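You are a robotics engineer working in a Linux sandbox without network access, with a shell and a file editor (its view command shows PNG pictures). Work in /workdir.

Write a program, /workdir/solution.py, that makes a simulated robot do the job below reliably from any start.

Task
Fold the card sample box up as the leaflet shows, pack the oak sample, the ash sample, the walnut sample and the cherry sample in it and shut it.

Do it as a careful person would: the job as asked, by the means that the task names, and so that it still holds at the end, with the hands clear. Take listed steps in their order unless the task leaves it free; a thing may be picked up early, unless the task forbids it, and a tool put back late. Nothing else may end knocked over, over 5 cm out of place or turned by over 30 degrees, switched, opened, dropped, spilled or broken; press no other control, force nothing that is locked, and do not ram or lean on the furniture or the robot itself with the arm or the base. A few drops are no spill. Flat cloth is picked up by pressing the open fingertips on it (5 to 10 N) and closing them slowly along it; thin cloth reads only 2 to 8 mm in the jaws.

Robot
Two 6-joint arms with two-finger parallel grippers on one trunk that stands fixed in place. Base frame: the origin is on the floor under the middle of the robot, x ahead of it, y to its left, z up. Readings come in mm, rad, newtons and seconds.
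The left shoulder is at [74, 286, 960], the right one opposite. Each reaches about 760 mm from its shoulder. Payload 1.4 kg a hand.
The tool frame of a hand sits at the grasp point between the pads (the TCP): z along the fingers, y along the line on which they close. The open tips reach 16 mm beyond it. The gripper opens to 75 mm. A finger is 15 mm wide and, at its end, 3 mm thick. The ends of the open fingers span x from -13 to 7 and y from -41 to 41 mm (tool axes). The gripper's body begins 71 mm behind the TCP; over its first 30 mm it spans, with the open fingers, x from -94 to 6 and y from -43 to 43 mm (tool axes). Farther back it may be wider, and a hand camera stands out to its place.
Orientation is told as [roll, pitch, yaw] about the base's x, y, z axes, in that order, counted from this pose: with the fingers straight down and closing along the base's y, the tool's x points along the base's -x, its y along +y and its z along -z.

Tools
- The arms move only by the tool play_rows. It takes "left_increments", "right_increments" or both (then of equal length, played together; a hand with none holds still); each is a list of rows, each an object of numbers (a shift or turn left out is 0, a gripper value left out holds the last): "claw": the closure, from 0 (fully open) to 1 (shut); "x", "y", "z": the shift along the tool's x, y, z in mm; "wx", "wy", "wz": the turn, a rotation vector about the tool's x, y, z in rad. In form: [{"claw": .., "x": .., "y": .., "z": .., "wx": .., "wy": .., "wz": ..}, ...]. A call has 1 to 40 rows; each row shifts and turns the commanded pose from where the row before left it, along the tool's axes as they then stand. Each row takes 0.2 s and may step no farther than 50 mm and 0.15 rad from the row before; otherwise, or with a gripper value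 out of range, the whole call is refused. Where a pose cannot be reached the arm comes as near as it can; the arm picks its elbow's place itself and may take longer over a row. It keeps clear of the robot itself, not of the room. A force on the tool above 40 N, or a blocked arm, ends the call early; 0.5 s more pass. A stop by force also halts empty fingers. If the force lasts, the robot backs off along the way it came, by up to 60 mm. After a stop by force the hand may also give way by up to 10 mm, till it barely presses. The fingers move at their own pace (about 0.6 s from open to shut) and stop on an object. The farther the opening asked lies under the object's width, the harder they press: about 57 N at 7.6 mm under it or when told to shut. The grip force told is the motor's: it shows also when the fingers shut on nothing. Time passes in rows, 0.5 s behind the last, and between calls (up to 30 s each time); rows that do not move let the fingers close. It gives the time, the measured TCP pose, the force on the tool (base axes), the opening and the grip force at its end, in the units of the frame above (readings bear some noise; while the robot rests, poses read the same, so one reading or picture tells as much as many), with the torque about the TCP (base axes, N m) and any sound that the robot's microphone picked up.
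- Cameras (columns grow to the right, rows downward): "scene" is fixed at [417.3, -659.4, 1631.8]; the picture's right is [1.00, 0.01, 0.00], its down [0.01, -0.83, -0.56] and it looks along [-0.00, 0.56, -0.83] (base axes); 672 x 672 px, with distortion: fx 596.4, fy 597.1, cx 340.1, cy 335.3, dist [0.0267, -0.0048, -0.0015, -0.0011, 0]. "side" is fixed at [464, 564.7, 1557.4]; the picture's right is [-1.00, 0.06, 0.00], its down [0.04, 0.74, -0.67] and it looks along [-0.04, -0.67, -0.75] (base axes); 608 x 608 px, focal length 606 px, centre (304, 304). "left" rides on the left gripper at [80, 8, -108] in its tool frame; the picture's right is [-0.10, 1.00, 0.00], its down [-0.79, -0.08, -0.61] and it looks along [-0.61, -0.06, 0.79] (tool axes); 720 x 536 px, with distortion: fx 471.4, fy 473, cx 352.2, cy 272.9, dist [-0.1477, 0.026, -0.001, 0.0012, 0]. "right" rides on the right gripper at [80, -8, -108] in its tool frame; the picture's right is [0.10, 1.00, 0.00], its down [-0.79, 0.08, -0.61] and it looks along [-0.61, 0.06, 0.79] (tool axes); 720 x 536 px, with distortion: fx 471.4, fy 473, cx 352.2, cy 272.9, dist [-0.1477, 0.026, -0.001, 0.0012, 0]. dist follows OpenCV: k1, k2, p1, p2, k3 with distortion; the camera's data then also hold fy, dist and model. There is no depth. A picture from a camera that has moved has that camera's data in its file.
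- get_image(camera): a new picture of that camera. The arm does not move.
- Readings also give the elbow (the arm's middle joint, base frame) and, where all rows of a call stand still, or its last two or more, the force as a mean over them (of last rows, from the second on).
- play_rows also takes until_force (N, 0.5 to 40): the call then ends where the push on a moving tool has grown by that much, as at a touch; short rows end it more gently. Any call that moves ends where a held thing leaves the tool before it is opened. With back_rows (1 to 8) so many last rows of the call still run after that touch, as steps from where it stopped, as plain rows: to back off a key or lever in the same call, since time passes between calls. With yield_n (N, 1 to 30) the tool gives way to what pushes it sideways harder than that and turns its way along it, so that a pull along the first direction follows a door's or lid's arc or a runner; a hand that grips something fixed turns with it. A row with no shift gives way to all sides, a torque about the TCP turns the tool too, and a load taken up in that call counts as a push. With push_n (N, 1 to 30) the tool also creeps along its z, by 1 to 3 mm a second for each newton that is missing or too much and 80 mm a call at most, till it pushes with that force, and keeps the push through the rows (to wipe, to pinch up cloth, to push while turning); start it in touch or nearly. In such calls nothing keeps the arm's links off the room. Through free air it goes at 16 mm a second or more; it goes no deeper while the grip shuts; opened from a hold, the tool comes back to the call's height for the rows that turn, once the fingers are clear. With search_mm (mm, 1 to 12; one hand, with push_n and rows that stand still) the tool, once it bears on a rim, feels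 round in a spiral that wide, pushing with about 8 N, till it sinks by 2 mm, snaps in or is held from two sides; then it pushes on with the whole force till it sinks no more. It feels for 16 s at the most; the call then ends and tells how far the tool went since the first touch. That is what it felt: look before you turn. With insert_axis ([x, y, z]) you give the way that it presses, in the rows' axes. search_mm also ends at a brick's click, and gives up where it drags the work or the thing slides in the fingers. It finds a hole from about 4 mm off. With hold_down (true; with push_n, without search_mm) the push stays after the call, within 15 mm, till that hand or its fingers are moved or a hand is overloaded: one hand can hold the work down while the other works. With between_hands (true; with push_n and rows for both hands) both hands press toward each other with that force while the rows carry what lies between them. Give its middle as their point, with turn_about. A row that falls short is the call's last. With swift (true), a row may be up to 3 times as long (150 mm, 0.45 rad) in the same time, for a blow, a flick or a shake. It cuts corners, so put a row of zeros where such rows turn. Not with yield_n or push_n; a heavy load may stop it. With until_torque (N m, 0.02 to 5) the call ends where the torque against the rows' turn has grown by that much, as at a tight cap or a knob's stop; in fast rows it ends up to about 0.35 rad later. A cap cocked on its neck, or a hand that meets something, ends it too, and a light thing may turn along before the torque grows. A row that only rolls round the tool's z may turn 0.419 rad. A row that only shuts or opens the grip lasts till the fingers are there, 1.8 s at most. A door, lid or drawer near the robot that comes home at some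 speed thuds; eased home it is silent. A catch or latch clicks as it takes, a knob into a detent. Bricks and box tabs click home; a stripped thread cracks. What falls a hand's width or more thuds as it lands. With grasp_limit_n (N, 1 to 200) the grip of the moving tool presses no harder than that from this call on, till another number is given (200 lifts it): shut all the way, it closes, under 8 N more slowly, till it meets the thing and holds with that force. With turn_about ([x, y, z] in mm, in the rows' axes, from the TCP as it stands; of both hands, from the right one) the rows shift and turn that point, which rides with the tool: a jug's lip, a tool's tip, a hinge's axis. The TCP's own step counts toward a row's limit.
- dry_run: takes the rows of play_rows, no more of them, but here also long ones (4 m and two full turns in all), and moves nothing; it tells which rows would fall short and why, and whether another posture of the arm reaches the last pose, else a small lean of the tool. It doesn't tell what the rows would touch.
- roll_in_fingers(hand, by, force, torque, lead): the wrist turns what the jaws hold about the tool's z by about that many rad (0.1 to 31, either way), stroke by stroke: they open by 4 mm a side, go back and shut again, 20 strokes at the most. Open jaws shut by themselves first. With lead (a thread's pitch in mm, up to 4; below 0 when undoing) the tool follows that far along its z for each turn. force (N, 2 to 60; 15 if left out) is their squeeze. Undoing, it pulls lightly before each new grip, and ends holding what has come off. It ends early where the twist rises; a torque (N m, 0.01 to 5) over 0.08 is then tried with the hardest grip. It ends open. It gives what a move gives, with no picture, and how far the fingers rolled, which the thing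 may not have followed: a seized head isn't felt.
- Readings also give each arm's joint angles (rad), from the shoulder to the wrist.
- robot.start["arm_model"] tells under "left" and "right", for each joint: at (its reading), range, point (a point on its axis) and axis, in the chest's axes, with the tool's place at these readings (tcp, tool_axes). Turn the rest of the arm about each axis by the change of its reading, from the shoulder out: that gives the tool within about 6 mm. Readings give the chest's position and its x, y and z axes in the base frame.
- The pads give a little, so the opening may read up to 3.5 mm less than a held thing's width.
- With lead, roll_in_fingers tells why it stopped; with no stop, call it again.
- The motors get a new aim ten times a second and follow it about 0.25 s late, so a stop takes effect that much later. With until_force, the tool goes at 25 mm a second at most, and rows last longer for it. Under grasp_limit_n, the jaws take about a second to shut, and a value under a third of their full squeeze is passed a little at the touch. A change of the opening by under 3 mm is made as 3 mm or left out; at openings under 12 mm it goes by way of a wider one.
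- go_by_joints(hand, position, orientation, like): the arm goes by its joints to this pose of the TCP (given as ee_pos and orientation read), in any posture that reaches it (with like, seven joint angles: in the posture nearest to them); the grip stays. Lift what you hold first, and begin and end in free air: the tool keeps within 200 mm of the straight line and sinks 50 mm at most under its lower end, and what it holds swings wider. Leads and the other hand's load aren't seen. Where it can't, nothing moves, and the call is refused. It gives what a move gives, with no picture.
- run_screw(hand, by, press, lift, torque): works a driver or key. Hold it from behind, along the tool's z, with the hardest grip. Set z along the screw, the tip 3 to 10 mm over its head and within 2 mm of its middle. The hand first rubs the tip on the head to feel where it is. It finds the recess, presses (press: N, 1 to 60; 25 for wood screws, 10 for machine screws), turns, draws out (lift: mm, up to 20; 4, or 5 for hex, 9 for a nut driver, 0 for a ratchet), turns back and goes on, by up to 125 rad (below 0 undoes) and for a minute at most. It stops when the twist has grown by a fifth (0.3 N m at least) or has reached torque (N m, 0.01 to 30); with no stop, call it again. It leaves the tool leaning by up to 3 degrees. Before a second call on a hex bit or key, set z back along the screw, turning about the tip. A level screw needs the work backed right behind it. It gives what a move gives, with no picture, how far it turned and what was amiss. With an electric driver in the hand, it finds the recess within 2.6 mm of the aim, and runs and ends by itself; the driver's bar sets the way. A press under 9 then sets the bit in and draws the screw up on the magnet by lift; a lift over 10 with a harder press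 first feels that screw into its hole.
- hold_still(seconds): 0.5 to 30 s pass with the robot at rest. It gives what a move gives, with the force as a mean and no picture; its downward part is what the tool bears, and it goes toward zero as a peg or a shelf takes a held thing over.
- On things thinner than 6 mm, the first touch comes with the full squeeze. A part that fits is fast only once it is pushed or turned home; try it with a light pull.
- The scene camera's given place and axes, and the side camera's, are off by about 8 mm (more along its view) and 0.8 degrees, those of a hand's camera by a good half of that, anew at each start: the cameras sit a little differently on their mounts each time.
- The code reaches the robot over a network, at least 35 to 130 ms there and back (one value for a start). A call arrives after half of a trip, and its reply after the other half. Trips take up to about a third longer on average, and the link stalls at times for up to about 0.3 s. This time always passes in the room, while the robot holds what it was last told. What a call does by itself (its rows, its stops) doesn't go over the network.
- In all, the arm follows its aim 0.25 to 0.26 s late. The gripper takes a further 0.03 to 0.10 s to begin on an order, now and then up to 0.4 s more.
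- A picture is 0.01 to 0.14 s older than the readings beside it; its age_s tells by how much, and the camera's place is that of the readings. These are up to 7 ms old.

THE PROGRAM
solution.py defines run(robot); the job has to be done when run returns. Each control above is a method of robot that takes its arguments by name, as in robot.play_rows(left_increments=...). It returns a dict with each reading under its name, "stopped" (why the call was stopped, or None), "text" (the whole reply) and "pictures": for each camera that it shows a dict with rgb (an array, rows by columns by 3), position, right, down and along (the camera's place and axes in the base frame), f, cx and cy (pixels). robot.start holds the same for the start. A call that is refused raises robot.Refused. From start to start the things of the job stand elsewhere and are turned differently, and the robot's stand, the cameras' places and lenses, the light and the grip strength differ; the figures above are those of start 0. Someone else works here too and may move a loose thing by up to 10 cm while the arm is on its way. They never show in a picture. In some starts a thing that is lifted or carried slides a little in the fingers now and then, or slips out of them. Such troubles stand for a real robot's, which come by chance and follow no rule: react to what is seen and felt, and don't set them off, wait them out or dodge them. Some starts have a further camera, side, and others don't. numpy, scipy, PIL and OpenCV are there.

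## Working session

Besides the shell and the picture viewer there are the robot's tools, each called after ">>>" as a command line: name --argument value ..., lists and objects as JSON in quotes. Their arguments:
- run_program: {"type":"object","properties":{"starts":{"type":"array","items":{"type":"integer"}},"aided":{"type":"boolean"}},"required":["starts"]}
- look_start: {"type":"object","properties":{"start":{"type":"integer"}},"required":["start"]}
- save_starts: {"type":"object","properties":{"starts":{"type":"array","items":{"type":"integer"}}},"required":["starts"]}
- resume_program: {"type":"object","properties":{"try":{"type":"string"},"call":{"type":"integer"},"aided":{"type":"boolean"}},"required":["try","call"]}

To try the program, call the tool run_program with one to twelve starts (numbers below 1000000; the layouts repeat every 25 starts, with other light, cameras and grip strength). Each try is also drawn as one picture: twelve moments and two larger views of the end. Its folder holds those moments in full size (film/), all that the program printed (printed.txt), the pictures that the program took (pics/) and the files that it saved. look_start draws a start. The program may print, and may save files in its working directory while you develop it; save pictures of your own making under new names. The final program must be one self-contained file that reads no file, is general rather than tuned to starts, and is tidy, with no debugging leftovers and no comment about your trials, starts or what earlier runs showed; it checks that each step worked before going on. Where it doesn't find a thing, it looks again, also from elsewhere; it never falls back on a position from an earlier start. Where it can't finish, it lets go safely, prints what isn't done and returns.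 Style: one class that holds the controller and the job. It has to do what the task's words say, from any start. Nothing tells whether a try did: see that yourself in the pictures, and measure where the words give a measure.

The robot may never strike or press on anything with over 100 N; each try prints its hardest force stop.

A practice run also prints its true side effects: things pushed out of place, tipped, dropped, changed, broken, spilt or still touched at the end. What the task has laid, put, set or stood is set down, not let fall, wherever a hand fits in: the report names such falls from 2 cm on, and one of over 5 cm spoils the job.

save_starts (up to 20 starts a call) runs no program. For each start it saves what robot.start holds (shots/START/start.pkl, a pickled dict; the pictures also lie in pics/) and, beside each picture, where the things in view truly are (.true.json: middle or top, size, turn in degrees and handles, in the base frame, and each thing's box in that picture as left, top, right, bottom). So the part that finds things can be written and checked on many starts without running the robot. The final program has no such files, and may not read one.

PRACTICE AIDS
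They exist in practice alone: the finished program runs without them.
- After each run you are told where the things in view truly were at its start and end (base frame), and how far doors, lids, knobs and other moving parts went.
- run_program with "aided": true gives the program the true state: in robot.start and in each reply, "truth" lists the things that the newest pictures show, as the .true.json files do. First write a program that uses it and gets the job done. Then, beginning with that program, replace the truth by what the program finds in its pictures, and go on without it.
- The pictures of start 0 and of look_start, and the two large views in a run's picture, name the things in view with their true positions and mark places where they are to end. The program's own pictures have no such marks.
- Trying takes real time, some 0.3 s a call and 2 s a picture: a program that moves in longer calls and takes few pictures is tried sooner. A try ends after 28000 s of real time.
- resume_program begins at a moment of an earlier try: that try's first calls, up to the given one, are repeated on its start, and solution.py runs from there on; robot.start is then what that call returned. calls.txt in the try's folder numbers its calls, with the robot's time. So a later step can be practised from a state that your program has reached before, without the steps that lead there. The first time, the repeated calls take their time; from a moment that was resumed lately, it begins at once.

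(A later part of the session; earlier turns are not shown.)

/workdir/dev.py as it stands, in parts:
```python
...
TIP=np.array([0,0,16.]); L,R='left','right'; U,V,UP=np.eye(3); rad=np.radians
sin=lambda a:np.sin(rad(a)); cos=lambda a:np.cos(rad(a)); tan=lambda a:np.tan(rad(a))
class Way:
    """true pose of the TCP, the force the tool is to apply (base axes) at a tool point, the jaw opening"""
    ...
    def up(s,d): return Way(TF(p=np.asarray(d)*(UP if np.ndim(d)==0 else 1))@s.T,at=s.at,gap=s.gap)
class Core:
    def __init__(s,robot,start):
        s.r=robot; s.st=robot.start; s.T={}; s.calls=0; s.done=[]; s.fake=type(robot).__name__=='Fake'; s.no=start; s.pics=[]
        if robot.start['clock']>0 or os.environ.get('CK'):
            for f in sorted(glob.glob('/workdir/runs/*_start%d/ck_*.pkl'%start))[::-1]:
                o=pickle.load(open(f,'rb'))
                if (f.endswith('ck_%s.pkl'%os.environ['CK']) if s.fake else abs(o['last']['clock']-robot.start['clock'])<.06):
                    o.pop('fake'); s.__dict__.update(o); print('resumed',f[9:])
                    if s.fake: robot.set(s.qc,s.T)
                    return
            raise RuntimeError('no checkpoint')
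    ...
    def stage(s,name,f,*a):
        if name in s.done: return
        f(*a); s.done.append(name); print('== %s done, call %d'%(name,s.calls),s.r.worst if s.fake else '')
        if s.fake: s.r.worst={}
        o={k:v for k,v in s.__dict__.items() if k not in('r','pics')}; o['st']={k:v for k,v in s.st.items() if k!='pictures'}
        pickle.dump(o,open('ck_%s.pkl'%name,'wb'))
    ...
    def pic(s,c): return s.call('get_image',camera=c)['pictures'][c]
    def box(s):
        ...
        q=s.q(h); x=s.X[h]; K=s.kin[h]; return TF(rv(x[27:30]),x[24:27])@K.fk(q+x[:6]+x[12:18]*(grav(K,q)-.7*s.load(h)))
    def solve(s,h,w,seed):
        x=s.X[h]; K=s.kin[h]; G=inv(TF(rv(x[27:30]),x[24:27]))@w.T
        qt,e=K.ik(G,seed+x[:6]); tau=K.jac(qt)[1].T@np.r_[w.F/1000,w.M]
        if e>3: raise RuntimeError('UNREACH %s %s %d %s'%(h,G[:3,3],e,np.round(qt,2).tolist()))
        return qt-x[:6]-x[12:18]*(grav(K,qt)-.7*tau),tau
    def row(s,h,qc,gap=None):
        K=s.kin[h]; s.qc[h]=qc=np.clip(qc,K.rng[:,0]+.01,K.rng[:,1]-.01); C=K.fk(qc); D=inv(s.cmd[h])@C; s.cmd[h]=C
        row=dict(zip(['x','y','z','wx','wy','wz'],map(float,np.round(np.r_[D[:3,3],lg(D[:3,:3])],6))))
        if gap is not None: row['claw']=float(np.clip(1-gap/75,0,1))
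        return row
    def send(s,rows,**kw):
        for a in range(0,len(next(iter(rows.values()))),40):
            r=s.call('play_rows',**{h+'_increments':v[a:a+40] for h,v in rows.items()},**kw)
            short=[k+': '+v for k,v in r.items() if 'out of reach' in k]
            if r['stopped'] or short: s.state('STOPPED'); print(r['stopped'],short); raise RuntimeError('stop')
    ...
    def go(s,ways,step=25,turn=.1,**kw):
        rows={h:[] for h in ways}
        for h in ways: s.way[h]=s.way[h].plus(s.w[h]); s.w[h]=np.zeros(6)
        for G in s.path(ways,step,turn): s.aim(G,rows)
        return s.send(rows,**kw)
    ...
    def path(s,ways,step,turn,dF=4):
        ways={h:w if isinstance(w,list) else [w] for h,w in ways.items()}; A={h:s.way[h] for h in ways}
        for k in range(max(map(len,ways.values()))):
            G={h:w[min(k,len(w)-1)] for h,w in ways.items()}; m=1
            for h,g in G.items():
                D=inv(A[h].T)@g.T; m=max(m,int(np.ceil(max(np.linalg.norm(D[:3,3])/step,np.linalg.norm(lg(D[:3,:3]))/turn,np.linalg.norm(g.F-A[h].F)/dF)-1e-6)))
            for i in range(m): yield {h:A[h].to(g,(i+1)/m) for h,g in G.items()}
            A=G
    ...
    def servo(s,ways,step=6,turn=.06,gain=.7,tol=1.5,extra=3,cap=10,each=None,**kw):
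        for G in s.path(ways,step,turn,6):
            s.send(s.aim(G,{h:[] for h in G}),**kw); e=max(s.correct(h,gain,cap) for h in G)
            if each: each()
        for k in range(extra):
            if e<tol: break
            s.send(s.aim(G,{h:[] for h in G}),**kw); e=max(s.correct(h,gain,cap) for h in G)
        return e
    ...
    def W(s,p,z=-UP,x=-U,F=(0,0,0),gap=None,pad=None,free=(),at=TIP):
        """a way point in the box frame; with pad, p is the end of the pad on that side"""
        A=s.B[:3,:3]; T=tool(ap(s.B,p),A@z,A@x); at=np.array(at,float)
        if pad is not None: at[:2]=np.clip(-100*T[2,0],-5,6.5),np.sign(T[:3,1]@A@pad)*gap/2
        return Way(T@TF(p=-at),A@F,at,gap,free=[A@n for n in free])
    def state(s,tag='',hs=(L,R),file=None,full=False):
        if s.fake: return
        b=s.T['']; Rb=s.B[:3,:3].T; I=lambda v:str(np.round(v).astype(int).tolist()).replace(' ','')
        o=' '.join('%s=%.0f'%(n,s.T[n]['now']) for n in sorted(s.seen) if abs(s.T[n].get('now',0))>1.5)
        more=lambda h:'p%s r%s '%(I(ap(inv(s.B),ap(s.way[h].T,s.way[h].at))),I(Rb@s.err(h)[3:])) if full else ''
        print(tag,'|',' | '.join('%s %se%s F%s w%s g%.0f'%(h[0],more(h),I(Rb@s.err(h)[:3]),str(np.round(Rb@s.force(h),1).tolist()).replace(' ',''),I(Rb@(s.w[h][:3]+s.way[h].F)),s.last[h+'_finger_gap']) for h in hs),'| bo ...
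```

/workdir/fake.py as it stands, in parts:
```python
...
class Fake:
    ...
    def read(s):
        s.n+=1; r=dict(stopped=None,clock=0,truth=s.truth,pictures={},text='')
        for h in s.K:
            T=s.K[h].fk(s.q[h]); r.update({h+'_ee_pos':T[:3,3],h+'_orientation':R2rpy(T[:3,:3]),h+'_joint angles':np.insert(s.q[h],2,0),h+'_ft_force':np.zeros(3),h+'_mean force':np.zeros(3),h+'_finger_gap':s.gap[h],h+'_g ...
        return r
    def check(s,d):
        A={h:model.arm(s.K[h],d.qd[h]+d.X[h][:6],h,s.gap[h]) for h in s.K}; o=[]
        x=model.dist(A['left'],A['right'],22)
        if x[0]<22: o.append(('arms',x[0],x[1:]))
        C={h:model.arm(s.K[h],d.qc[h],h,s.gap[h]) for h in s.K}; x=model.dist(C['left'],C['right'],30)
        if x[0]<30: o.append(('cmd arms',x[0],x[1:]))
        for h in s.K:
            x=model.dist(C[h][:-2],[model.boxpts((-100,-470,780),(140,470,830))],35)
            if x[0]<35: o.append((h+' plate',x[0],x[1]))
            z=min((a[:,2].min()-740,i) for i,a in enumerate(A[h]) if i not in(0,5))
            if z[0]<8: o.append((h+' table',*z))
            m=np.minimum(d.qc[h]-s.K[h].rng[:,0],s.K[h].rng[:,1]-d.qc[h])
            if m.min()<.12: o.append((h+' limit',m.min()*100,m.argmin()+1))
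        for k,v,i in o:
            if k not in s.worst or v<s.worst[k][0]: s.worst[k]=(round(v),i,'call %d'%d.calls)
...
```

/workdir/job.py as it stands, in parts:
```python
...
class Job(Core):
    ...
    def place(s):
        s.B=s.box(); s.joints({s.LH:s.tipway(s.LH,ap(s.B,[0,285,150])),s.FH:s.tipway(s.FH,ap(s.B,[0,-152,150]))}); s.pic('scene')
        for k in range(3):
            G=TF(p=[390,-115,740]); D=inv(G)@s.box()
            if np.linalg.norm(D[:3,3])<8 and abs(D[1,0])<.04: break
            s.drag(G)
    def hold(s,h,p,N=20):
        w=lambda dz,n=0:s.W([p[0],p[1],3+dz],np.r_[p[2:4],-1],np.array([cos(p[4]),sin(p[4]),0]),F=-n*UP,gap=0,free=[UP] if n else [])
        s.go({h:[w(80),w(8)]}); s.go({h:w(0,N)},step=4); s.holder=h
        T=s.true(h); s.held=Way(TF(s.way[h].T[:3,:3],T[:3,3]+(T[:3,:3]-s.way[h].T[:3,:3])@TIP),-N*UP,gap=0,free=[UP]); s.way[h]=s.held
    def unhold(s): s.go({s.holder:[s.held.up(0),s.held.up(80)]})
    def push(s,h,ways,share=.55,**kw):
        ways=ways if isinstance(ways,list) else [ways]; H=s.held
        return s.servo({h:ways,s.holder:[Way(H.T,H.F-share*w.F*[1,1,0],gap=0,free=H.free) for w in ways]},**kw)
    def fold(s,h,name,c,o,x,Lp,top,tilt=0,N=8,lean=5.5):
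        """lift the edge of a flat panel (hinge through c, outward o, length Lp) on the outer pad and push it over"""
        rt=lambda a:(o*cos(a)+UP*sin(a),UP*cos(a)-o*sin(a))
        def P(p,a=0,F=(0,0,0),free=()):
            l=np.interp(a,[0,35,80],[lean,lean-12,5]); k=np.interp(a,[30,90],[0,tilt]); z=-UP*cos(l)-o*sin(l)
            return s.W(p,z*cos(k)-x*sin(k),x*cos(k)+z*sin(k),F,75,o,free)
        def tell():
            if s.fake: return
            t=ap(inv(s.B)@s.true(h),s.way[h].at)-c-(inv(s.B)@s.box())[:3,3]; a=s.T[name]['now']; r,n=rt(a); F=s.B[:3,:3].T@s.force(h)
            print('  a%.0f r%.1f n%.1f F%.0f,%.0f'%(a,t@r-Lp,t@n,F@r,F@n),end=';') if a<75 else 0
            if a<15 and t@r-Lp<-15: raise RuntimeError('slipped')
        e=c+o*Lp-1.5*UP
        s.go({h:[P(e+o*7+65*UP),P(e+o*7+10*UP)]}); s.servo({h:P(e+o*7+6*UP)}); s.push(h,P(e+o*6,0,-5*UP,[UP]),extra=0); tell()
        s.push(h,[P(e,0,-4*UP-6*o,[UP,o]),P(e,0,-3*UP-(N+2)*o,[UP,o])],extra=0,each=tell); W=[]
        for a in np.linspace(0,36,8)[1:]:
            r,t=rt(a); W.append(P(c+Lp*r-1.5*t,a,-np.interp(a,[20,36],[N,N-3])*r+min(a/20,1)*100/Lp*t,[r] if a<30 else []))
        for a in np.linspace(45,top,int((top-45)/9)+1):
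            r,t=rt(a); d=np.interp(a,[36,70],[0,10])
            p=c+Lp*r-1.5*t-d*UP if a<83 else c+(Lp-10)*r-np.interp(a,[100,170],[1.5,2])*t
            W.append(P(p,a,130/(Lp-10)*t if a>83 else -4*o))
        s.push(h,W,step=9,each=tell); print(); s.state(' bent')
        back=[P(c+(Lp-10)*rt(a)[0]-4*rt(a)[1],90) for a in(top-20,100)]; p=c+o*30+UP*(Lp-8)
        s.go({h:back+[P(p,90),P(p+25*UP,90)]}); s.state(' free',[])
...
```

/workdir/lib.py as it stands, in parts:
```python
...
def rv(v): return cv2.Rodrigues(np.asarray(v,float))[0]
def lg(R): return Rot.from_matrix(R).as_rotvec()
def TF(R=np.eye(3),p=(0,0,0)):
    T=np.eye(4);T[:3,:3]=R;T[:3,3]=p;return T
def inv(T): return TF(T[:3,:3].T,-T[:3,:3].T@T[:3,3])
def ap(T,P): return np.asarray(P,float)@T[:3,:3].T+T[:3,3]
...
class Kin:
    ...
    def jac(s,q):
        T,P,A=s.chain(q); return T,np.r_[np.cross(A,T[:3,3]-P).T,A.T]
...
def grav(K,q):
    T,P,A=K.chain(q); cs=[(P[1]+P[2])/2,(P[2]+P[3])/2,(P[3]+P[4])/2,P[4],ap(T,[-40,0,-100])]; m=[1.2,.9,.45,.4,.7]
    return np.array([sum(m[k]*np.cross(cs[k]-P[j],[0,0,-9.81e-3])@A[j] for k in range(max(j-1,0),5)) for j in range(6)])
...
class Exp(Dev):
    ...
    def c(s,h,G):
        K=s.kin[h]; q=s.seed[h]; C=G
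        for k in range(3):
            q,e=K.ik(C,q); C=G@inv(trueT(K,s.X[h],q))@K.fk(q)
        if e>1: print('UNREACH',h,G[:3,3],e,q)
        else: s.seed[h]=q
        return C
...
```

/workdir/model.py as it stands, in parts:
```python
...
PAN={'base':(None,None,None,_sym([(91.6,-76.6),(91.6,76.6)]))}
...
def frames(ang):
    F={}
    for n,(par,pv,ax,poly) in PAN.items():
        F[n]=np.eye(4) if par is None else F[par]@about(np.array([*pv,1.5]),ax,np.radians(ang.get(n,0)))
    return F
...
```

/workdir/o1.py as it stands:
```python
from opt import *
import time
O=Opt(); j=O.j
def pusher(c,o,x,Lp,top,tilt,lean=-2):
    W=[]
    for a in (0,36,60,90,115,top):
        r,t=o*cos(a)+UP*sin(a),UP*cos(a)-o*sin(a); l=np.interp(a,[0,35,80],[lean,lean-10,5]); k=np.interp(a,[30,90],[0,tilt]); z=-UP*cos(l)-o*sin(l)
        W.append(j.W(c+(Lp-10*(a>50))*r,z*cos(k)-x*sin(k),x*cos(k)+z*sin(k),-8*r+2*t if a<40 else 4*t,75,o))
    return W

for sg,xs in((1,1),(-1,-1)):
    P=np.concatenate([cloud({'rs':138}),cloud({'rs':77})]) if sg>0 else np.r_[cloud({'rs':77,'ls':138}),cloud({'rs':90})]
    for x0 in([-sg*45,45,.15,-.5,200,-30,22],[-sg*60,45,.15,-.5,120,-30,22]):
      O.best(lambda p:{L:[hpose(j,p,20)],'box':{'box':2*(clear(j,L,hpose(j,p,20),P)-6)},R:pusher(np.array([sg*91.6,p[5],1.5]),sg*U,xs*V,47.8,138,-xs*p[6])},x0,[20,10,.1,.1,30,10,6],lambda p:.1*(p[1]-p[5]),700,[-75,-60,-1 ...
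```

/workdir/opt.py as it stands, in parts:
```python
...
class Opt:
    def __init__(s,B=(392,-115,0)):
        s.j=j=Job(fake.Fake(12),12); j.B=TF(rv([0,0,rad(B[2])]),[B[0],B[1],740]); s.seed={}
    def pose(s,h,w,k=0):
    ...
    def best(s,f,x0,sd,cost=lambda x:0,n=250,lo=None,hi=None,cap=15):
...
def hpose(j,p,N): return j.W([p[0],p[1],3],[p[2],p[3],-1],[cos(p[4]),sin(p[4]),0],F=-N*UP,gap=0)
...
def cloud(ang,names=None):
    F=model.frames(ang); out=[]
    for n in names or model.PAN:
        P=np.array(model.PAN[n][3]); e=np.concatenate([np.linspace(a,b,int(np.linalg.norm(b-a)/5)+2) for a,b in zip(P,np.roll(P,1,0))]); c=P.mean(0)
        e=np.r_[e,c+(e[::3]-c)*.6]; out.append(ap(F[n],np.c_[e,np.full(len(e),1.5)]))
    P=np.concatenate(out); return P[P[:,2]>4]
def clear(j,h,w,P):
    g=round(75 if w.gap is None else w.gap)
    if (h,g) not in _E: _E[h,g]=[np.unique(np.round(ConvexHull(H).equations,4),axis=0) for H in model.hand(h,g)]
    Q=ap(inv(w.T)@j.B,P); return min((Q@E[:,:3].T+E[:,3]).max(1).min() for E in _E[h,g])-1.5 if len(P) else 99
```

>>> resume_program --try "029_start12" --call 31 --aided true

```text
start 12: the program ran to its end; ended at 56 s after 17 calls; force stops 0; side effects: sample box is still touched; picture: runs/040_start12/film.png
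truly, at the start (base frame, mm): card sample box middle [445.0, -132.0, 741.0], turned 14.0 degrees; oak sample middle [467.0, -399.0, 748.0], turned -169.0 degrees; card sample box inside top [445.0, -130.0, 743.0], turned 14.0 degrees; ash sample middle [367.0, -400.0, 748.0], turned 130.0 degrees; walnut sample middle [411.0, 349.0, 748.0], turned 45.0 degrees; cherry sample middle [485.0, 234.0, 748.0], turned 20.0 degrees; card sample box left side middle [333.0, -160.0, 741.0], turned to 0.0 degrees (shut 90.0, open 0.0); card sample box left front ear middle [358.0, -259.0, 741.0], turned to -0.0 degrees (shut 90.0, open 0.0); card sample box front wall middle [470.0, -229.0, 741.0], turned to -0.0 degrees (shut 90.0, open 0.0); card sample box left lid wing middle [294.0, 36.0, 741.0], turned to 0.0 degrees (shut 90.0, open 0.0); card sample box left back ear middle [308.0, -63.0, 741.0], turned to 0.0 degrees (shut 90.0, open 0.0); card sample box wall top middle [477.0, -256.0, 741.0], turned to -0.0 degrees (shut 90.0, open 0.0); card sample box inner wall middle [483.0, -282.0, 741.0], turned to 0.0 degrees (shut 90.0, open 0.0); card sample box lid middle [397.0, 59.0, 741.0], turned to 0.0 degrees (shut 90.0, open 0.0); card sample box back wall middle [420.0, -34.0, 741.0], turned to -0.0 degrees (shut 90.0, open 0.0); card sample box lid flap middle [374.0, 147.0, 741.0], turned to 0.0 degrees (shut 90.0, open 0.0)
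truly, at the end (base frame, mm): card sample box middle [393.0, -117.0, 741.0], turned 0.0 degrees; oak sample middle [467.0, -399.0, 748.0], turned -169.0 degrees; card sample box inside top [393.0, -115.0, 743.0], turned 0.0 degrees; ash sample middle [367.0, -400.0, 748.0], turned 130.0 degrees; walnut sample middle [411.0, 349.0, 748.0], turned 45.0 degrees; cherry sample middle [485.0, 234.0, 748.0], turned 20.0 degrees; card sample box back wall middle [394.0, -16.0, 742.0], turned to 0.0 degrees (shut 90.0, open 0.0); card sample box right side middle [509.0, -118.0, 742.0], turned to 0.1 degrees (shut 90.0, open 0.0); card sample box left back ear middle [278.0, -16.0, 742.0], turned to 0.0 degrees (shut 90.0, open 0.0); card sample box left side middle [278.0, -117.0, 742.0], turned to 0.0 degrees (shut 90.0, open 0.0); card sample box front wall middle [393.0, -218.0, 742.0], turned to 0.0 degrees (shut 90.0, open 0.0); card sample box right front ear middle [508.0, -220.0, 742.0], turned to 0.0 degrees (shut 90.0, open 0.0); card sample box wall top middle [393.0, -245.0, 742.0], turned to -0.1 degrees (shut 90.0, open 0.0); card sample box right back ear middle [509.0, -17.0, 742.0], turned to 0.0 degrees (shut 90.0, open 0.0); card sample box inner wall middle [393.0, -272.0, 742.0], turned to 0.1 degrees (shut 90.0, open 0.0); card sample box lid middle [394.0, 79.0, 742.0], turned to -0.0 degrees (shut 90.0, open 0.0)
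truly, parts that move: card sample box left side turns from 90 (shut) to 0 (open) degrees: 0 at the start, 0 to 0 on the way, 0 at the end; card sample box left front ear turns from 90 (shut) to 0 (open) degrees: -0 at the start, -0 to -0 on the way, 0 at the end; card sample box front wall turns from 90 (shut) to 0 (open) degrees: -0 at the start, -0 to 0.1 on the way, 0 at the end; card sample box left lid wing turns from 90 (shut) to 0 (open) degrees: 0 at the start, 0 to 0 on the way, 0 at the end; card sample box left back ear turns from 90 (shut) to 0 (open) degrees: 0 at the start, 0 to 0 on the way, 0 at the end; card sample box wall top turns from 90 (shut) to 0 (open) degrees: -0 at the start, -0.1 to -0 on the way, -0.1 at the end; card sample box inner wall turns from 90 (shut) to 0 (open) degrees: 0 at the start, 0 to 0.1 on the way, 0.1 at the end; card sample box lid turns from 90 (shut) to 0 (open) degrees: 0 at the start, 0 to 0 on the way, -0 at the end
resumed runs/029_start12/ck_place.pkl
  a0 r4.1 n-1.6 F1,-8;  a0 r3.0 n-0.4 F-2,-6;  a0 r0.1 n0.2 F-6,-5;  a0 r1.1 n0.5 F-9,-4;  a0 r0.1 n0.1 F-6,-2;  a4 r-0.3 n0.2 F-7,0;  a10 r-0.6 n0.3 F-7,1;  a0 r-50.7 n2.4 F-2,1;slipped
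```

```bash
cd /workdir && ls runs/038_start12/pics/*.png; python3 - <<'E'
import cv2,glob,numpy as np
f=sorted(glob.glob('/workdir/runs/038_start12/pics/*_right.png'))[-1]; g=sorted(glob.glob('/workdir/runs/038_start12/pics/*_left.png'))[-1]
a=cv2.imread(f);b=cv2.imread(g)
cv2.imwrite('/workdir/v/a.png',np.vstack([cv2.resize(x[130:330,160:560],None,fx=2.5,fy=2.5,interpolation=cv2.INTER_CUBIC) for x in(a,b)]))
E
```

```text
runs/038_start12/pics/040_scene.png
runs/038_start12/pics/045_right.png
runs/038_start12/pics/064_left.png
```

View /workdir/v/a.png

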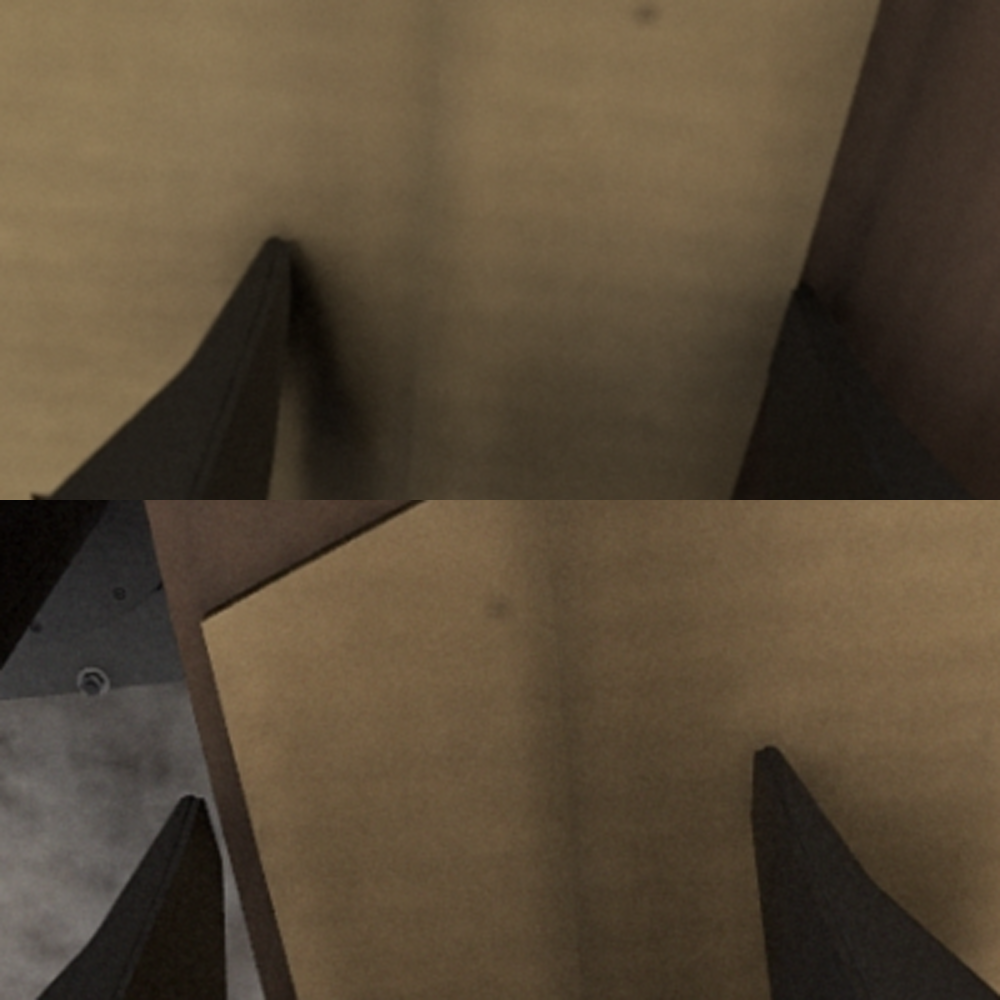

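```bash
cd /workdir
python3 - <<'E'
s=open('job.py').read()
s=s.replace("G=TF(p=[390,-115,740]); D=inv(G)@s.box()","G=TF(rv([0,0,rad(3)]),[384,-115,740]); D=inv(G)@s.box()").replace("np.linalg.norm(D[:3,3])<8 and abs(D[1,0])<.04","np.linalg.norm(D[:3,3])<6 and abs(D[1,0])<.02")
a=s.index('    def fold(')
s=s[:a]+'''    def fold(s,h,c,o,x,Lp,top,tilt=0,a0=16,lean=5.5,deep=10):
        """take the raised edge of a panel (hinge through c, outward o, length Lp) on the outer pad and push it over"""
        rt=lambda a:(o*cos(a)+UP*sin(a),UP*cos(a)-o*sin(a))
        def P(p,a=0,F=(0,0,0)):
            k=np.interp(a,[20,90],[tilt/3,tilt]); z=-UP*cos(lean)-o*sin(lean)
            return s.W(p,z*cos(k)-x*sin(k),x*cos(k)+z*sin(k),F,75,o)
        e=c+Lp*rt(a0)[0]; e[2]=3
        s.go({h:[P(e+o*9+65*UP),P(e+o*9+8*UP)]}); s.servo({h:P(e+o*8)}); W=[P(e,0,-5*o)]
        for a in np.linspace(a0,top,int((top-a0)/8)+1)[1:]:
            r,t=rt(a); p=c+Lp*r-1.5*t-deep*UP if a<83 else c+(Lp-deep)*r-np.interp(a,[100,170],[1.5,2])*t
            W.append(P(p,a,130/(Lp-deep)*t if a>83 else -np.interp(a,[30,60],[5,3.5])*o+np.interp(a,[20,45],[1.5,0])*UP))
        s.push(h,W,step=9); s.state(' bent')
        back=[P(c+(Lp-deep)*rt(a)[0]-4*rt(a)[1],90) for a in np.linspace(top-20,105,3)]; p=c+o*22+UP*(Lp-6)
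        s.go({h:back+[P(p,90),P(p+25*UP,90)]}); s.state(' free',[])
    def side(s,sg):
        s.B=s.box(); x=sg*V; park=s.W([sg*60,-130,80],[0,.35,-1],x=x,gap=75); s.go({s.FH:[s.W([sg*60,-130,90],[0,.35,-1],gap=75),park]})
        s.hold(s.LH,[-50,48,.2,-.6,215] if sg>0 else [10,64,.25,-.9,185],17); s.B=s.box()
        s.fold(s.FH,np.array([sg*91.6,-26 if sg>0 else -42,1.5]),sg*U,x,47.8,138,-sg*26); s.go({s.FH:park}); s.unhold()
    def pinch(s,h,c,o,x,Lp,top=42,N=27,squeeze=16):
        """break a crease with one hand: one tip bears on the panel behind it, the other pad takes the edge"""
        s.B=s.box(); dd=67-Lp; p=np.r_[c[:2],3]-dd*o
        def P(a,gap=None,N=0,cmd=None,dz=0,share=1):
            e=np.array([dd+Lp*cos(a),Lp*sin(a)-3]); phi=np.degrees(np.arctan2(e[1],e[0]))
            w=s.W(p+dz*UP,o*sin(phi)-UP*cos(phi),x,gap=gap or np.hypot(*e),pad=-o)
            return Way(w.T,-N*UP,w.at*[0,share,1],cmd)
        s.go({h:[P(0,75,0,75,60),P(0,75,0,75,8)]},grasp_limit_n=200); s.go({h:P(0,75,10,share=0)},step=4)
        s.go({h:P(0,75,N,share=.65)}); s.go({h:[P(0,None,N,0,share=.65)]*6},grasp_limit_n=squeeze); log=[]
        for a in np.linspace(0,top,int(top/7)+1)[1:]:
            s.go({h:P(a,None,N)},turn=.025); log.append('%.0f/%.0f'%(s.last[h+'_finger_gap'],s.last[h+'_grasp_force']))
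        s.state(' bent '+' '.join(log),[h])
        s.go({h:[P(top,None,N,75)]+[P(top,75,N,75)]*2+[P(top,75,0,75),P(top,75,0,75,30),P(0,75,0,75,90)]})
    def park(s,h,gap=75):
        return s.W([-20,-220,130],[0,.2,-1],gap=gap) if h==s.FH else s.W([-20,310,130],[0,-.2,-1],gap=gap)
    def crease(s):
        s.B=s.box(); s.go({h:s.park(h) for h in(L,R)}); s.pic('scene'); A=np.array
        s.pinch(s.FH,A([91.6,-20,0]),U,V,47.8,48); s.go({s.FH:s.W([0,-60,110])})
        s.pinch(s.FH,A([-91.6,-20,0]),-U,-V,47.8,43); s.go({s.FH:s.W([0,-60,110])})
        s.pinch(s.FH,A([0,-128,0]),-V,-U,49.4,64); s.go({s.FH:s.park(s.FH)})
        s.pinch(s.LH,A([87,211,0]),U,V,40,50); s.go({s.LH:s.W([0,211,110])})
        s.pinch(s.LH,A([-87,211,0]),-U,V,40,50); s.go({s.LH:s.W([0,211,110])})
        s.pinch(s.LH,A([0,267.6,0]),V,-U,40.7,50); s.go({s.LH:s.park(s.LH)}); s.pic('scene'); s.state('creased',[])
'''
open('job.py','w').write(s)
E
cat > solution.py <<'E'
import sys,re; sys.path.insert(0,'/workdir')
from job import *
def run(robot):
    s=Job(robot,12); A=np.array
    try:
        s.stage('place2',s.place)
        s.stage('crease',s.crease)
        s.stage('far',s.side,1)
        s.stage('near',s.side,-1)
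    except RuntimeError as e: print(e)
E
CK=place python3 fake.py 12
```

```text
resumed runs/029_start12/ck_place.pkl
== place2 done, call 41 {}
== crease done, call 122 {'right plate': (28, 3, 'call 57'), 'left plate': (30, 8, 'call 97')}
== far done, call 147 {'left plate': (26, 14, 'call 124')}
== near done, call 172 {}
```

>>> resume_program --try "029_start12" --call 31 --aided true

```text
start 12: the program ran to its end; ended at 289 s after 153 calls; force stops 0; side effects: none; picture: runs/041_start12/film.png
truly, at the start (base frame, mm): card sample box middle [445.0, -132.0, 741.0], turned 14.0 degrees; oak sample middle [467.0, -399.0, 748.0], turned -169.0 degrees; card sample box inside top [445.0, -130.0, 743.0], turned 14.0 degrees; ash sample middle [367.0, -400.0, 748.0], turned 130.0 degrees; walnut sample middle [411.0, 349.0, 748.0], turned 45.0 degrees; cherry sample middle [485.0, 234.0, 748.0], turned 20.0 degrees; card sample box left side middle [333.0, -160.0, 741.0], turned to 0.0 degrees (shut 90.0, open 0.0); card sample box left front ear middle [358.0, -259.0, 741.0], turned to -0.0 degrees (shut 90.0, open 0.0); card sample box front wall middle [470.0, -229.0, 741.0], turned to -0.0 degrees (shut 90.0, open 0.0); card sample box left lid wing middle [294.0, 36.0, 741.0], turned to 0.0 degrees (shut 90.0, open 0.0); card sample box left back ear middle [308.0, -63.0, 741.0], turned to 0.0 degrees (shut 90.0, open 0.0); card sample box wall top middle [477.0, -256.0, 741.0], turned to -0.0 degrees (shut 90.0, open 0.0); card sample box inner wall middle [483.0, -282.0, 741.0], turned to 0.0 degrees (shut 90.0, open 0.0); card sample box lid middle [397.0, 59.0, 741.0], turned to 0.0 degrees (shut 90.0, open 0.0);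 card sample box back wall middle [420.0, -34.0, 741.0], turned to -0.0 degrees (shut 90.0, open 0.0); card sample box lid flap middle [374.0, 147.0, 741.0], turned to 0.0 degrees (shut 90.0, open 0.0)
truly, at the end (base frame, mm): card sample box middle [395.0, -108.0, 742.0], turned 6.0 degrees; oak sample middle [467.0, -399.0, 748.0], turned -169.0 degrees; card sample box inside top [394.0, -106.0, 743.0], turned 6.0 degrees; ash sample middle [367.0, -400.0, 748.0], turned 130.0 degrees; walnut sample middle [411.0, 349.0, 748.0], turned 45.0 degrees; cherry sample middle [485.0, 234.0, 748.0], turned 20.0 degrees; card sample box left front ear middle [306.0, -220.0, 764.0], turned to -1.0 degrees (shut 90.0, open 0.0); card sample box back wall middle [385.0, -8.0, 742.0], turned to -0.0 degrees (shut 90.0, open 0.0); card sample box inner wall middle [410.0, -260.0, 751.0], turned to 22.1 degrees (shut 90.0, open 0.0); card sample box wall top middle [407.0, -235.0, 742.0], turned to 0.8 degrees (shut 90.0, open 0.0); card sample box right back ear middle [483.0, 2.0, 764.0], turned to -1.0 degrees (shut 90.0, open 0.0); card sample box left back ear middle [287.0, -18.0, 764.0], turned to 0.0 degrees (shut 90.0, open 0.0); card sample box front wall middle [405.0, -208.0, 741.0], turned to -0.0 degrees (shut 90.0, open 0.0); card sample box right side middle [492.0, -98.0, 765.0], turned to 74.0 degrees (shut 90.0, open 0.0); card sample box left side middle [296.0, -118.0, 765.0], turned to 72.8 degrees (shut 90.0, open 0.0); card sample box lid middle [375.0, 87.0, 741.0], turned to -0.0 degrees (shut 90.0, open 0.0)
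truly, parts that move: card sample box left side turns from 90 (shut) to 0 (open) degrees: 0 at the start, 0 to 133.1 on the way, 72.8 at the end; card sample box left front ear turns from 90 (shut) to 0 (open) degrees: -0 at the start, -1 to 0.6 on the way, -1 at the end; card sample box front wall turns from 90 (shut) to 0 (open) degrees: -0 at the start, -0.1 to 0.3 on the way, -0 at the end; card sample box left lid wing turns from 90 (shut) to 0 (open) degrees: 0 at the start, 0 to 43.5 on the way, 19.5 at the end; card sample box left back ear turns from 90 (shut) to 0 (open) degrees: 0 at the start, 0 to 0 on the way, 0 at the end; card sample box wall top turns from 90 (shut) to 0 (open) degrees: -0 at the start, -0.1 to 14.7 on the way, 0.8 at the end; card sample box inner wall turns from 90 (shut) to 0 (open) degrees: 0 at the start, 0 to 50.7 on the way, 22.1 at the end; card sample box lid turns from 90 (shut) to 0 (open) degrees: 0 at the start, 0 to 0.1 on the way, -0 at the end
resumed runs/029_start12/ck_place.pkl
dragged | l e[-4,-1,1] F[-5.1,1.4,-10.1] w[-5,2,-10] g0 | r e[-2,1,1] F[-4.0,-0.1,-10.2] w[-4,0,-10] g0 | box [0,0,2] 3  
== place2 done, call 44 
 bent 66/14 65/13 64/15 62/10 37/0 0/0 | r e[-19,-5,-12] F[-2.7,-1.4,-20.5] w[0,0,-27] g0 | box [3,-1,1] 3  rs=10
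 bent 63/13 63/13 62/13 61/14 60/13 49/8 | r e[-12,-3,-1] F[-1.0,-0.5,-26.1] w[0,0,-27] g49 | box [0,0,1] 3  ls=38
 bent 67/15 67/15 66/15 65/14 62/9 54/9 46/13 46/12 41/14 | r e[-5,-17,-2] F[-1.0,4.2,-21.8] w[0,0,-27] g41 | box [1,-1,2] 3  iw=51 ls=16 rs=10 wt=2
 bent 67/13 67/14 66/13 65/13 62/8 40/7 37/15 | l e[18,-4,-4] F[-5.8,-0.8,-18.1] w[0,0,-27] g37 | box [0,-1,2] 3  iw=22 rlw=34
 bent 64/13 64/14 63/14 62/13 61/12 57/9 46/8 | l e[-9,4,-2] F[0.5,0.3,-26.5] w[0,0,-27] g46 | box [0,0,2] 4  iw=22 llw=44 rlw=16
 bent 66/14 65/12 64/14 63/15 58/11 51/9 42/8 | l e[-5,13,-3] F[0.1,-0.9,-25.3] w[0,0,-27] g42 | box [0,2,2] 4  iw=22 lff=40 llw=20 rlw=16
creased |  | box [1,0,2] 4  iw=22 lff=17 llw=20 rlw=16
== crease done, call 125 
 bent | l e[1,-1,1] F[-0.6,1.0,-15.1] w[0,0,-17] g0 | r e[-2,1,0] F[-1.1,-0.1,-4.7] w[-1,0,-5] g75 | box [-4,-3,1] 2  iw=22 ls=16 rs=134
 free |  | box [-4,-3,1] 2  llw=20 ls=16 rs=74
== far done, call 153 
 bent | l e[0,1,-1] F[-1.2,0.9,-17.3] w[-1,0,-17] g0 | r e[5,2,0] F[1.6,-1.3,1.9] w[2,-1,-1] g75 | box [7,1,1] 6  iw=22 ls=133 rs=74
 free |  | box [7,1,1] 6  ls=73 rlw=16 rs=74
== near done, call 184
```

```bash
cd /workdir
cat >> job.py <<'E'
    def touch(s,name,ang,pt,lean,F=0,off=0):
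        """the shut fingers, with their tip at this point of a panel, against its outer face"""
        T=frames(ang)[name]; w=s.W(ap(T,[*pt,0]),np.r_[lean[:2],-1],np.array([cos(lean[2]),sin(lean[2]),0]),F*T[:3,2],0); A=s.B@T
        Q=ap(inv(A)@w.T,EDGES); poly=np.float32(PAN[name][3]); near=[cv2.pointPolygonTest(poly,(float(a),float(b)),True)>-1 for a,b,_ in Q]
        w.T=TF(p=-(Q[near,2].max()+off)*A[:3,2])@w.T; return w
    def earways(s,sg,end,lean,top=150,rest=74,n=12):
        k='lr'[sg>0]; name=k+'bf'[end<0]+'e'
        ang=lambda a:{k+'s':rest+.17*np.interp(a,[0,25,90,155],[0,21,45,66])*cos(a),name:a}
        P=lambda a,F=0,off=0:s.touch(name,ang(a),(sg*119,end*113),lean,F,off)
        return P(0,0,7),[P(a,np.interp(a,[0,25],[0,1])) for a in np.linspace(0,top,n)],[P(a,0,2) for a in np.linspace(top-20,70,4)]+[P(65,0,4)],ang
    def ears(s,end,cfg):
        h,g=(s.FH,s.LH) if end<0 else (s.LH,s.FH); s.B=s.box(); s.go({k:s.park(k,0) for k in(h,g)}); s.hold(g,cfg[0],12)
        for sg,lean in zip((1,-1),cfg[1:]):
            s.B=s.box(); a,b,c,_=s.earways(sg,end,lean); s.go({h:[a.up(60),a.up(25)]}); s.servo({h:a},step=13)
            s.push(h,b,step=12); s.state(' bent'); s.go({h:c+[c[-1].up(55)]}); s.state(' free',[])
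        s.go({h:s.park(h,0)}); s.unhold()
E
sed -i '1a from model import frames,PAN\nEDGES=np.array([(x,y*np.interp(z,[-34,-10,16],[16.5,7,2.4]),z) for z in np.arange(16,-35,-2.5) for x in(6.5,-5-(16-z)*.93) for y in(1,-1)])' job.py
cat > o2.py <<'E'
from opt import *
O=Opt((388,-113,3)); j=O.j; flat={'iw':20,'llw':18,'rlw':18,'lff':18,'ls':74,'rs':74}
for end,h,g,x0 in((-1,R,L,[0,50,.2,-.5,180, 0,.3,130, 0,.3,130]),(1,L,R,[0,-50,.2,.5,180, .2,-.3,200, 0,-.3,200])):
    def f(p):
        W=[];c=99; base=dict(flat,**({'lfe':85,'rfe':85} if end>0 else {})); H=hpose(j,p,12)
        for sg,lean in((1,p[5:8]),(-1,p[8:11])):
            a,b,_,ang=j.earways(sg,end,lean,n=5); W+=[a]+b[1:]; k='lr'[sg>0]; name=k+'bf'[end<0]+'e'
            for w,t in zip([a]+b[1:],np.linspace(0,150,5)): c=min(c,clear(j,h,w,cloud(dict(base,**ang(t)),[n for n in base if n!=name])))
            base[name]=85
        return {g:[H],h:W,'box':{'box':3*(c-5),'hbox':2*(clear(j,g,H,cloud(base))-8)}}
    O.best(f,x0,[20,10,.1,.1,30]+[.1,.1,25]*2,lambda p:.03*abs(p[1]-end*0)+5*abs(p[[2,3,5,6,8,9]]).sum(),300,[-60,-62,-1,-1,0]+[-.6,-.6,0]*2,[60,62,1,1,360]+[.6,.6,360]*2)
E
time python3 o2.py
```

```text
[4.07, 40.54, 0.11, -0.43, 172.41, -0.03, 0.0, 153.68, -0.01, 0.01, 118.33] {'cmd': 15, 'box': 21, 'hbox': 22}
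[-10.23, -46.15, 0.16, 0.43, 226.31, 0.02, -0.13, 212.97, -0.01, -0.27, 206.86] {'l lim4': 20, 'l plate': 21, 'arms': 20, 'cmd': 22, 'box': 18, 'hbox': 17}
real	0m29.768s
user	0m29.895s
sys	0m0.071s
```

```bash
cd /workdir && cat >> job.py <<'E'
    def rollways(s,u=0):
        chain=lambda T:dict(zip(('fw','wt','iw'),[np.interp(T,[22,65,108,155,180,270],y) for y in([0,25,55,85,91,91],[0,8,15,28,42,89],[22,32,38,42,47,90])]))
        def P(T,gap,F):
            A=frames(chain(T))['iw']; l=np.interp(T,[60,110,180,210,240],[40,30,27,15,0]); z=V*sin(l)-UP*cos(l)
            if gap: return s.W(ap(A,[u,-165,0]),z,-U,F*A[:3,2],gap,V)
            w=s.touch('iw',chain(T),(u,-167),(0,tan(l),180),F); w.T[2,3]+=max(744-ap(w.T,TIP)[2],0); return w
        first=s.W([u,-184,4],V*sin(40)-UP*cos(40),gap=0)
        return first,[s.W([u,-171,4],V*sin(40)-UP*cos(40),gap=0)]+[P(T,0,1.5) for T in(45,60,75,90,100)],[P(T,np.interp(T,[100,120,180,210,240],[20,50,48,42,30]),2) for T in np.arange(110,241,10)]
    def roll(s):
        h,g=s.FH,s.LH; s.B=s.box(); s.go({k:s.park(k,0) for k in(h,g)}); s.hold(g,[4,48,.11,-.45,172],14); s.B=s.box()
        a,b,c=s.rollways(); s.go({h:[a.up(70),a.up(12)]},grasp_limit_n=200); s.servo({h:a}); t=lambda:s.state(' ',[h])
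        s.push(h,b,step=12,extra=0); t()
        for k in range(0,len(c),3): s.push(h,c[k:k+3],step=12,extra=0); t()
        for gap in(20,12,7,0): s.go({h:[s.W([0,-73.2,19],gap=gap)]*3}); t()
        s.go({h:[s.W([0,-73.2,19],gap=40)]*3+[s.W([0,-73.2,80],gap=40),s.park(h)]}); s.unhold(); s.go({g:s.park(g)}); s.pic('scene'); s.state('rolled',[])
E
cat > solution.py <<'E'
import sys,re; sys.path.insert(0,'/workdir')
from job import *
def run(robot):
    s=Job(robot,12); A=np.array
    try:
        s.go({h:s.park(h) for h in(L,R)}); s.pic('scene')
        s.stage('fears',s.ears,-1,[[4,42,.11,-.45,172],[0,.05,150],[0,.05,125]])
        s.stage('bears',s.ears,1,[[-10,-46,.16,.43,226],[.02,-.13,213],[0,-.27,207]])
        s.stage('roll',s.roll)
    except RuntimeError as e: print(e)
E
CK=near python3 fake.py 12
```

```text
resumed runs/041_start12/ck_near.pkl
UNREACH right [ 539.2 -208.4  833.2] 14 [0.13, 1.3, 0.35, 1.5, 1.52, 0.54]
```

```bash
cd /workdir && python3 - <<'E'
s=open('dev.py').read()
a=s.index('    def solve('); b=s.index('    def row(')
s=s[:a]+'''    def solve(s,h,w,seed):
        """joints for a way point; where the joints run out, the tool leans about its working point"""
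        x=s.X[h]; K=s.kin[h]; G=inv(TF(rv(x[27:30]),x[24:27]))@w.T; p=ap(G,w.at); q=seed+x[:6]
        lo=K.rng[:,0]+[.1,.1,.45,.1,.15,.1]+x[:6]; hi=K.rng[:,1]-[.1,.1,.1,.08,.15,.1]+x[:6]; Wt=np.array([1,1,1,25,25,25.])
        for k in range(60):
            T,J=K.jac(q); Jp=np.r_[J[:3]+np.cross(J[3:].T,T[:3,:3]@w.at).T,J[3:]]*Wt[:,None]; e=np.r_[p-ap(T,w.at),lg(G[:3,:3]@T[:3,:3].T)]*Wt; g=Jp.T@e
            Jp=Jp*~((q<=lo)&(g<0)|(q>=hi)&(g>0)); d=np.linalg.solve(Jp.T@Jp+4*np.eye(6),Jp.T@e)
            q=np.clip(q+d*min(1,.25/(abs(d).max()+1e-9)),lo,hi)
            if abs(d).max()<1e-4: break
        s.leaned=np.degrees(np.linalg.norm(e[3:])/25); tau=J.T@np.r_[w.F/1000,w.M]
        if np.linalg.norm(e[:3])>2 or s.leaned>s.maxlean: raise RuntimeError('UNREACH %s %s %s %s'%(h,p,e,np.round(q,2).tolist()))
        if s.fake and s.leaned>1.5: s.r.worst[h+' leaned']=max(s.r.worst.get(h+' leaned',(0,)),(round(s.leaned),round(p[2]-740),'call %d'%s.calls))
        return q-x[:6]-x[12:18]*(grav(K,q)-.7*tau),tau
'''+s[b:]
s=s.replace("class Core:\n","class Core:\n    maxlean=25\n")
open('dev.py','w').write(s)
s=open('opt.py').read()
s=s.replace("s.seed={}","s.seed={}; j.maxlean=1")
open('opt.py','w').write(s)
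s=open('fake.py').read()
s=s.replace("m.min()<.12","m.min()<.04")
open('fake.py','w').write(s)
E
CK=near python3 fake.py 12
```

```text
resumed runs/041_start12/ck_near.pkl
== fears done, call 227 {'right leaned': (2, 77, 'call 189')}
== bears done, call 270 {}
== roll done, call 317 {}
```

>>> resume_program --try "041_start12" --call 184 --aided true

```text
start 12: the program ran to its end; ended at 461 s after 153 calls; force stops 0; side effects: none; picture: runs/042_start12/film.png
truly, at the start (base frame, mm): card sample box middle [445.0, -132.0, 741.0], turned 14.0 degrees; oak sample middle [467.0, -399.0, 748.0], turned -169.0 degrees; card sample box inside top [445.0, -130.0, 743.0], turned 14.0 degrees; ash sample middle [367.0, -400.0, 748.0], turned 130.0 degrees; walnut sample middle [411.0, 349.0, 748.0], turned 45.0 degrees; cherry sample middle [485.0, 234.0, 748.0], turned 20.0 degrees; card sample box left side middle [333.0, -160.0, 741.0], turned to 0.0 degrees (shut 90.0, open 0.0); card sample box left front ear middle [358.0, -259.0, 741.0], turned to -0.0 degrees (shut 90.0, open 0.0); card sample box front wall middle [470.0, -229.0, 741.0], turned to -0.0 degrees (shut 90.0, open 0.0); card sample box left lid wing middle [294.0, 36.0, 741.0], turned to 0.0 degrees (shut 90.0, open 0.0); card sample box left back ear middle [308.0, -63.0, 741.0], turned to 0.0 degrees (shut 90.0, open 0.0); card sample box wall top middle [477.0, -256.0, 741.0], turned to -0.0 degrees (shut 90.0, open 0.0); card sample box inner wall middle [483.0, -282.0, 741.0], turned to 0.0 degrees (shut 90.0, open 0.0); card sample box lid middle [397.0, 59.0, 741.0], turned to 0.0 degrees (shut 90.0, open 0.0); card sample box back wall middle [420.0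, -34.0, 741.0], turned to -0.0 degrees (shut 90.0, open 0.0); card sample box lid flap middle [374.0, 147.0, 741.0], turned to 0.0 degrees (shut 90.0, open 0.0)
truly, at the end (base frame, mm): card sample box middle [396.0, -109.0, 742.0], turned 5.0 degrees; oak sample middle [467.0, -399.0, 748.0], turned -169.0 degrees; card sample box inside top [396.0, -107.0, 743.0], turned 5.0 degrees; ash sample middle [367.0, -400.0, 748.0], turned 130.0 degrees; walnut sample middle [411.0, 349.0, 748.0], turned 45.0 degrees; cherry sample middle [485.0, 234.0, 748.0], turned 20.0 degrees; card sample box lid flap middle [370.0, 177.0, 747.0], turned to 17.1 degrees (shut 90.0, open 0.0); card sample box inner wall middle [405.0, -205.0, 813.0], turned to 32.0 degrees (shut 90.0, open 0.0); card sample box wall top middle [406.0, -209.0, 787.0], turned to 9.2 degrees (shut 90.0, open 0.0); card sample box front wall middle [405.0, -197.0, 763.0], turned to 61.1 degrees (shut 90.0, open 0.0); card sample box lid middle [378.0, 87.0, 741.0], turned to -0.0 degrees (shut 90.0, open 0.0); card sample box left front ear middle [328.0, -191.0, 776.0], turned to 85.8 degrees (shut 90.0, open 0.0); card sample box left lid wing middle [274.0, 80.0, 748.0], turned to 19.5 degrees (shut 90.0, open 0.0); card sample box right front ear middle [479.0, -177.0, 776.0], turned to 84.7 degrees (shut 90.0, open 0.0); card sample box right lid wing middle [482.0, 100.0, 747.0], turned to 16.4 degrees (shut 90.0, open 0.0); card sample box back wall middle [387.0, -8.0, 742.0], turned to -0.0 degrees (shut 90.0, open 0.0)
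truly, parts that move: card sample box left side turns from 90 (shut) to 0 (open) degrees: 0 at the start, 0 to 133.1 on the way, 63.3 at the end; card sample box left front ear turns from 90 (shut) to 0 (open) degrees: -0 at the start, -1 to 150 on the way, 85.8 at the end; card sample box front wall turns from 90 (shut) to 0 (open) degrees: -0 at the start, -0.1 to 104.7 on the way, 61.1 at the end; card sample box left lid wing turns from 90 (shut) to 0 (open) degrees: 0 at the start, 0 to 43.5 on the way, 19.5 at the end; card sample box left back ear turns from 90 (shut) to 0 (open) degrees: 0 at the start, 0 to 147.5 on the way, 81.2 at the end; card sample box wall top turns from 90 (shut) to 0 (open) degrees: -0 at the start, -0.1 to 18.9 on the way, 9.2 at the end; card sample box inner wall turns from 90 (shut) to 0 (open) degrees: 0 at the start, 0 to 58.1 on the way, 32 at the end; card sample box lid turns from 90 (shut) to 0 (open) degrees: 0 at the start, 0 to 0.1 on the way, -0 at the end
resumed runs/041_start12/ck_near.pkl
 bent | l e[-1,0,0] F[0.6,-0.7,-11.8] w[0,-1,-12] g0 | r e[0,0,0] F[-0.1,1.0,-0.5] w[0,1,-1] g0 | box [0,0,1] 6  iw=22 ls=73 rfe=154 rs=68
 free |  | box [0,0,1] 6  iw=22 ls=73 rfe=81 rs=67
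 bent | l e[0,1,0] F[2.4,-3.0,-11.5] w[2,-3,-12] g0 | r e[0,1,1] F[-0.1,-0.5,1.0] w[0,0,-1] g0 | box [0,0,1] 6  iw=22 lfe=148 ls=62 rs=67
 free |  | box [0,0,1] 6  iw=22 lfe=83 ls=62 rs=67
== fears done, call 234 
 bent | l e[-1,0,-2] F[0.2,-1.7,-3.4] w[0,0,2] g0 | r e[-1,0,-1] F[-0.2,-0.4,-8.8] w[1,0,-12] g0 | box [0,0,1] 6  iw=22 lfe=83 ls=62 rbe=146 rfe=81 rlw=16 rs=62
 free |  | box [0,0,1] 6  iw=22 lfe=83 ls=62 rbe=82 rfe=81 rlw=16 rs=62
 bent | l e[0,0,0] F[-0.8,-0.6,-2.1] w[-1,1,1] g0 | r e[-1,0,-1] F[3.5,0.4,-7.9] w[4,1,-12] g0 | box [0,0,1] 6  iw=22 lbe=148 lfe=83 llw=20 ls=64 rfe=81 rs=62
 free |  | box [0,0,1] 6  iw=22 lbe=81 lfe=83 llw=20 ls=64 rfe=81 rs=62
== bears done, call 287 
  | r e[0,1,0] F[-0.3,1.3,0.7] w[0,1,1] g0 | box [0,0,1] 6  fw=52 iw=37 lbe=81 lfe=83 ls=64 rbe=82 rfe=81 rs=62 wt=8
  | r e[0,1,3] F[-0.3,1.6,-3.2] w[0,1,-2] g50 | box [0,0,1] 6  fw=75 iw=42 lbe=81 lfe=83 ls=64 rbe=82 rfe=82 rs=62 wt=9
  | r e[0,2,3] F[-0.2,1.4,-6.5] w[0,1,-5] g50 | box [0,0,1] 6  fw=95 iw=47 lbe=81 lfe=110 ls=66 rbe=82 rfe=110 rs=65 wt=11
  | r e[0,4,15] F[-0.4,4.4,-20.3] w[1,2,-12] g48 | box [0,0,1] 6  fw=102 iw=50 lbe=81 lfe=127 ls=66 rbe=83 rfe=125 rs=67 wt=13
  | r e[0,12,28] F[-0.4,1.0,-23.4] w[0,-1,-11] g39 | box [0,0,1] 5  fw=102 iw=55 lbe=81 lfe=134 ls=69 rbe=84 rfe=134 rs=70 wt=15
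  | r e[1,18,37] F[-0.2,-2.4,-26.2] w[0,-2,-11] g30 | box [0,0,1] 5  fw=102 iw=58 lbe=81 lfe=138 ls=71 rbe=84 rfe=138 rs=70 wt=16
  | r e[2,20,38] F[0.2,-2.0,-18.0] w[0,0,0] g23 | box [0,0,1] 5  fw=102 iw=58 lbe=81 lfe=140 ls=70 rbe=84 rfe=140 rs=71 wt=17
  | r e[2,17,37] F[0.2,-1.6,-17.5] w[0,0,0] g13 | box [0,0,1] 5  fw=103 iw=56 lbe=81 lfe=144 ls=70 rbe=84 rfe=145 rs=71 wt=18
  | r e[2,16,37] F[0.2,-1.4,-17.6] w[0,0,0] g8 | box [0,0,1] 5  fw=104 iw=55 lbe=81 lfe=144 ls=69 rbe=83 rfe=144 rs=69 wt=18
  | r e[2,15,38] F[0.2,-1.3,-17.8] w[0,0,0] g0 | box [0,0,1] 5  fw=105 iw=52 lbe=81 lfe=143 ls=67 rbe=83 rfe=143 rs=67 wt=19
rolled |  | box [0,-1,2] 5  fw=61 iw=32 lfe=86 lff=17 llw=20 rfe=85 rlw=16 wt=9
== roll done, call 337
```

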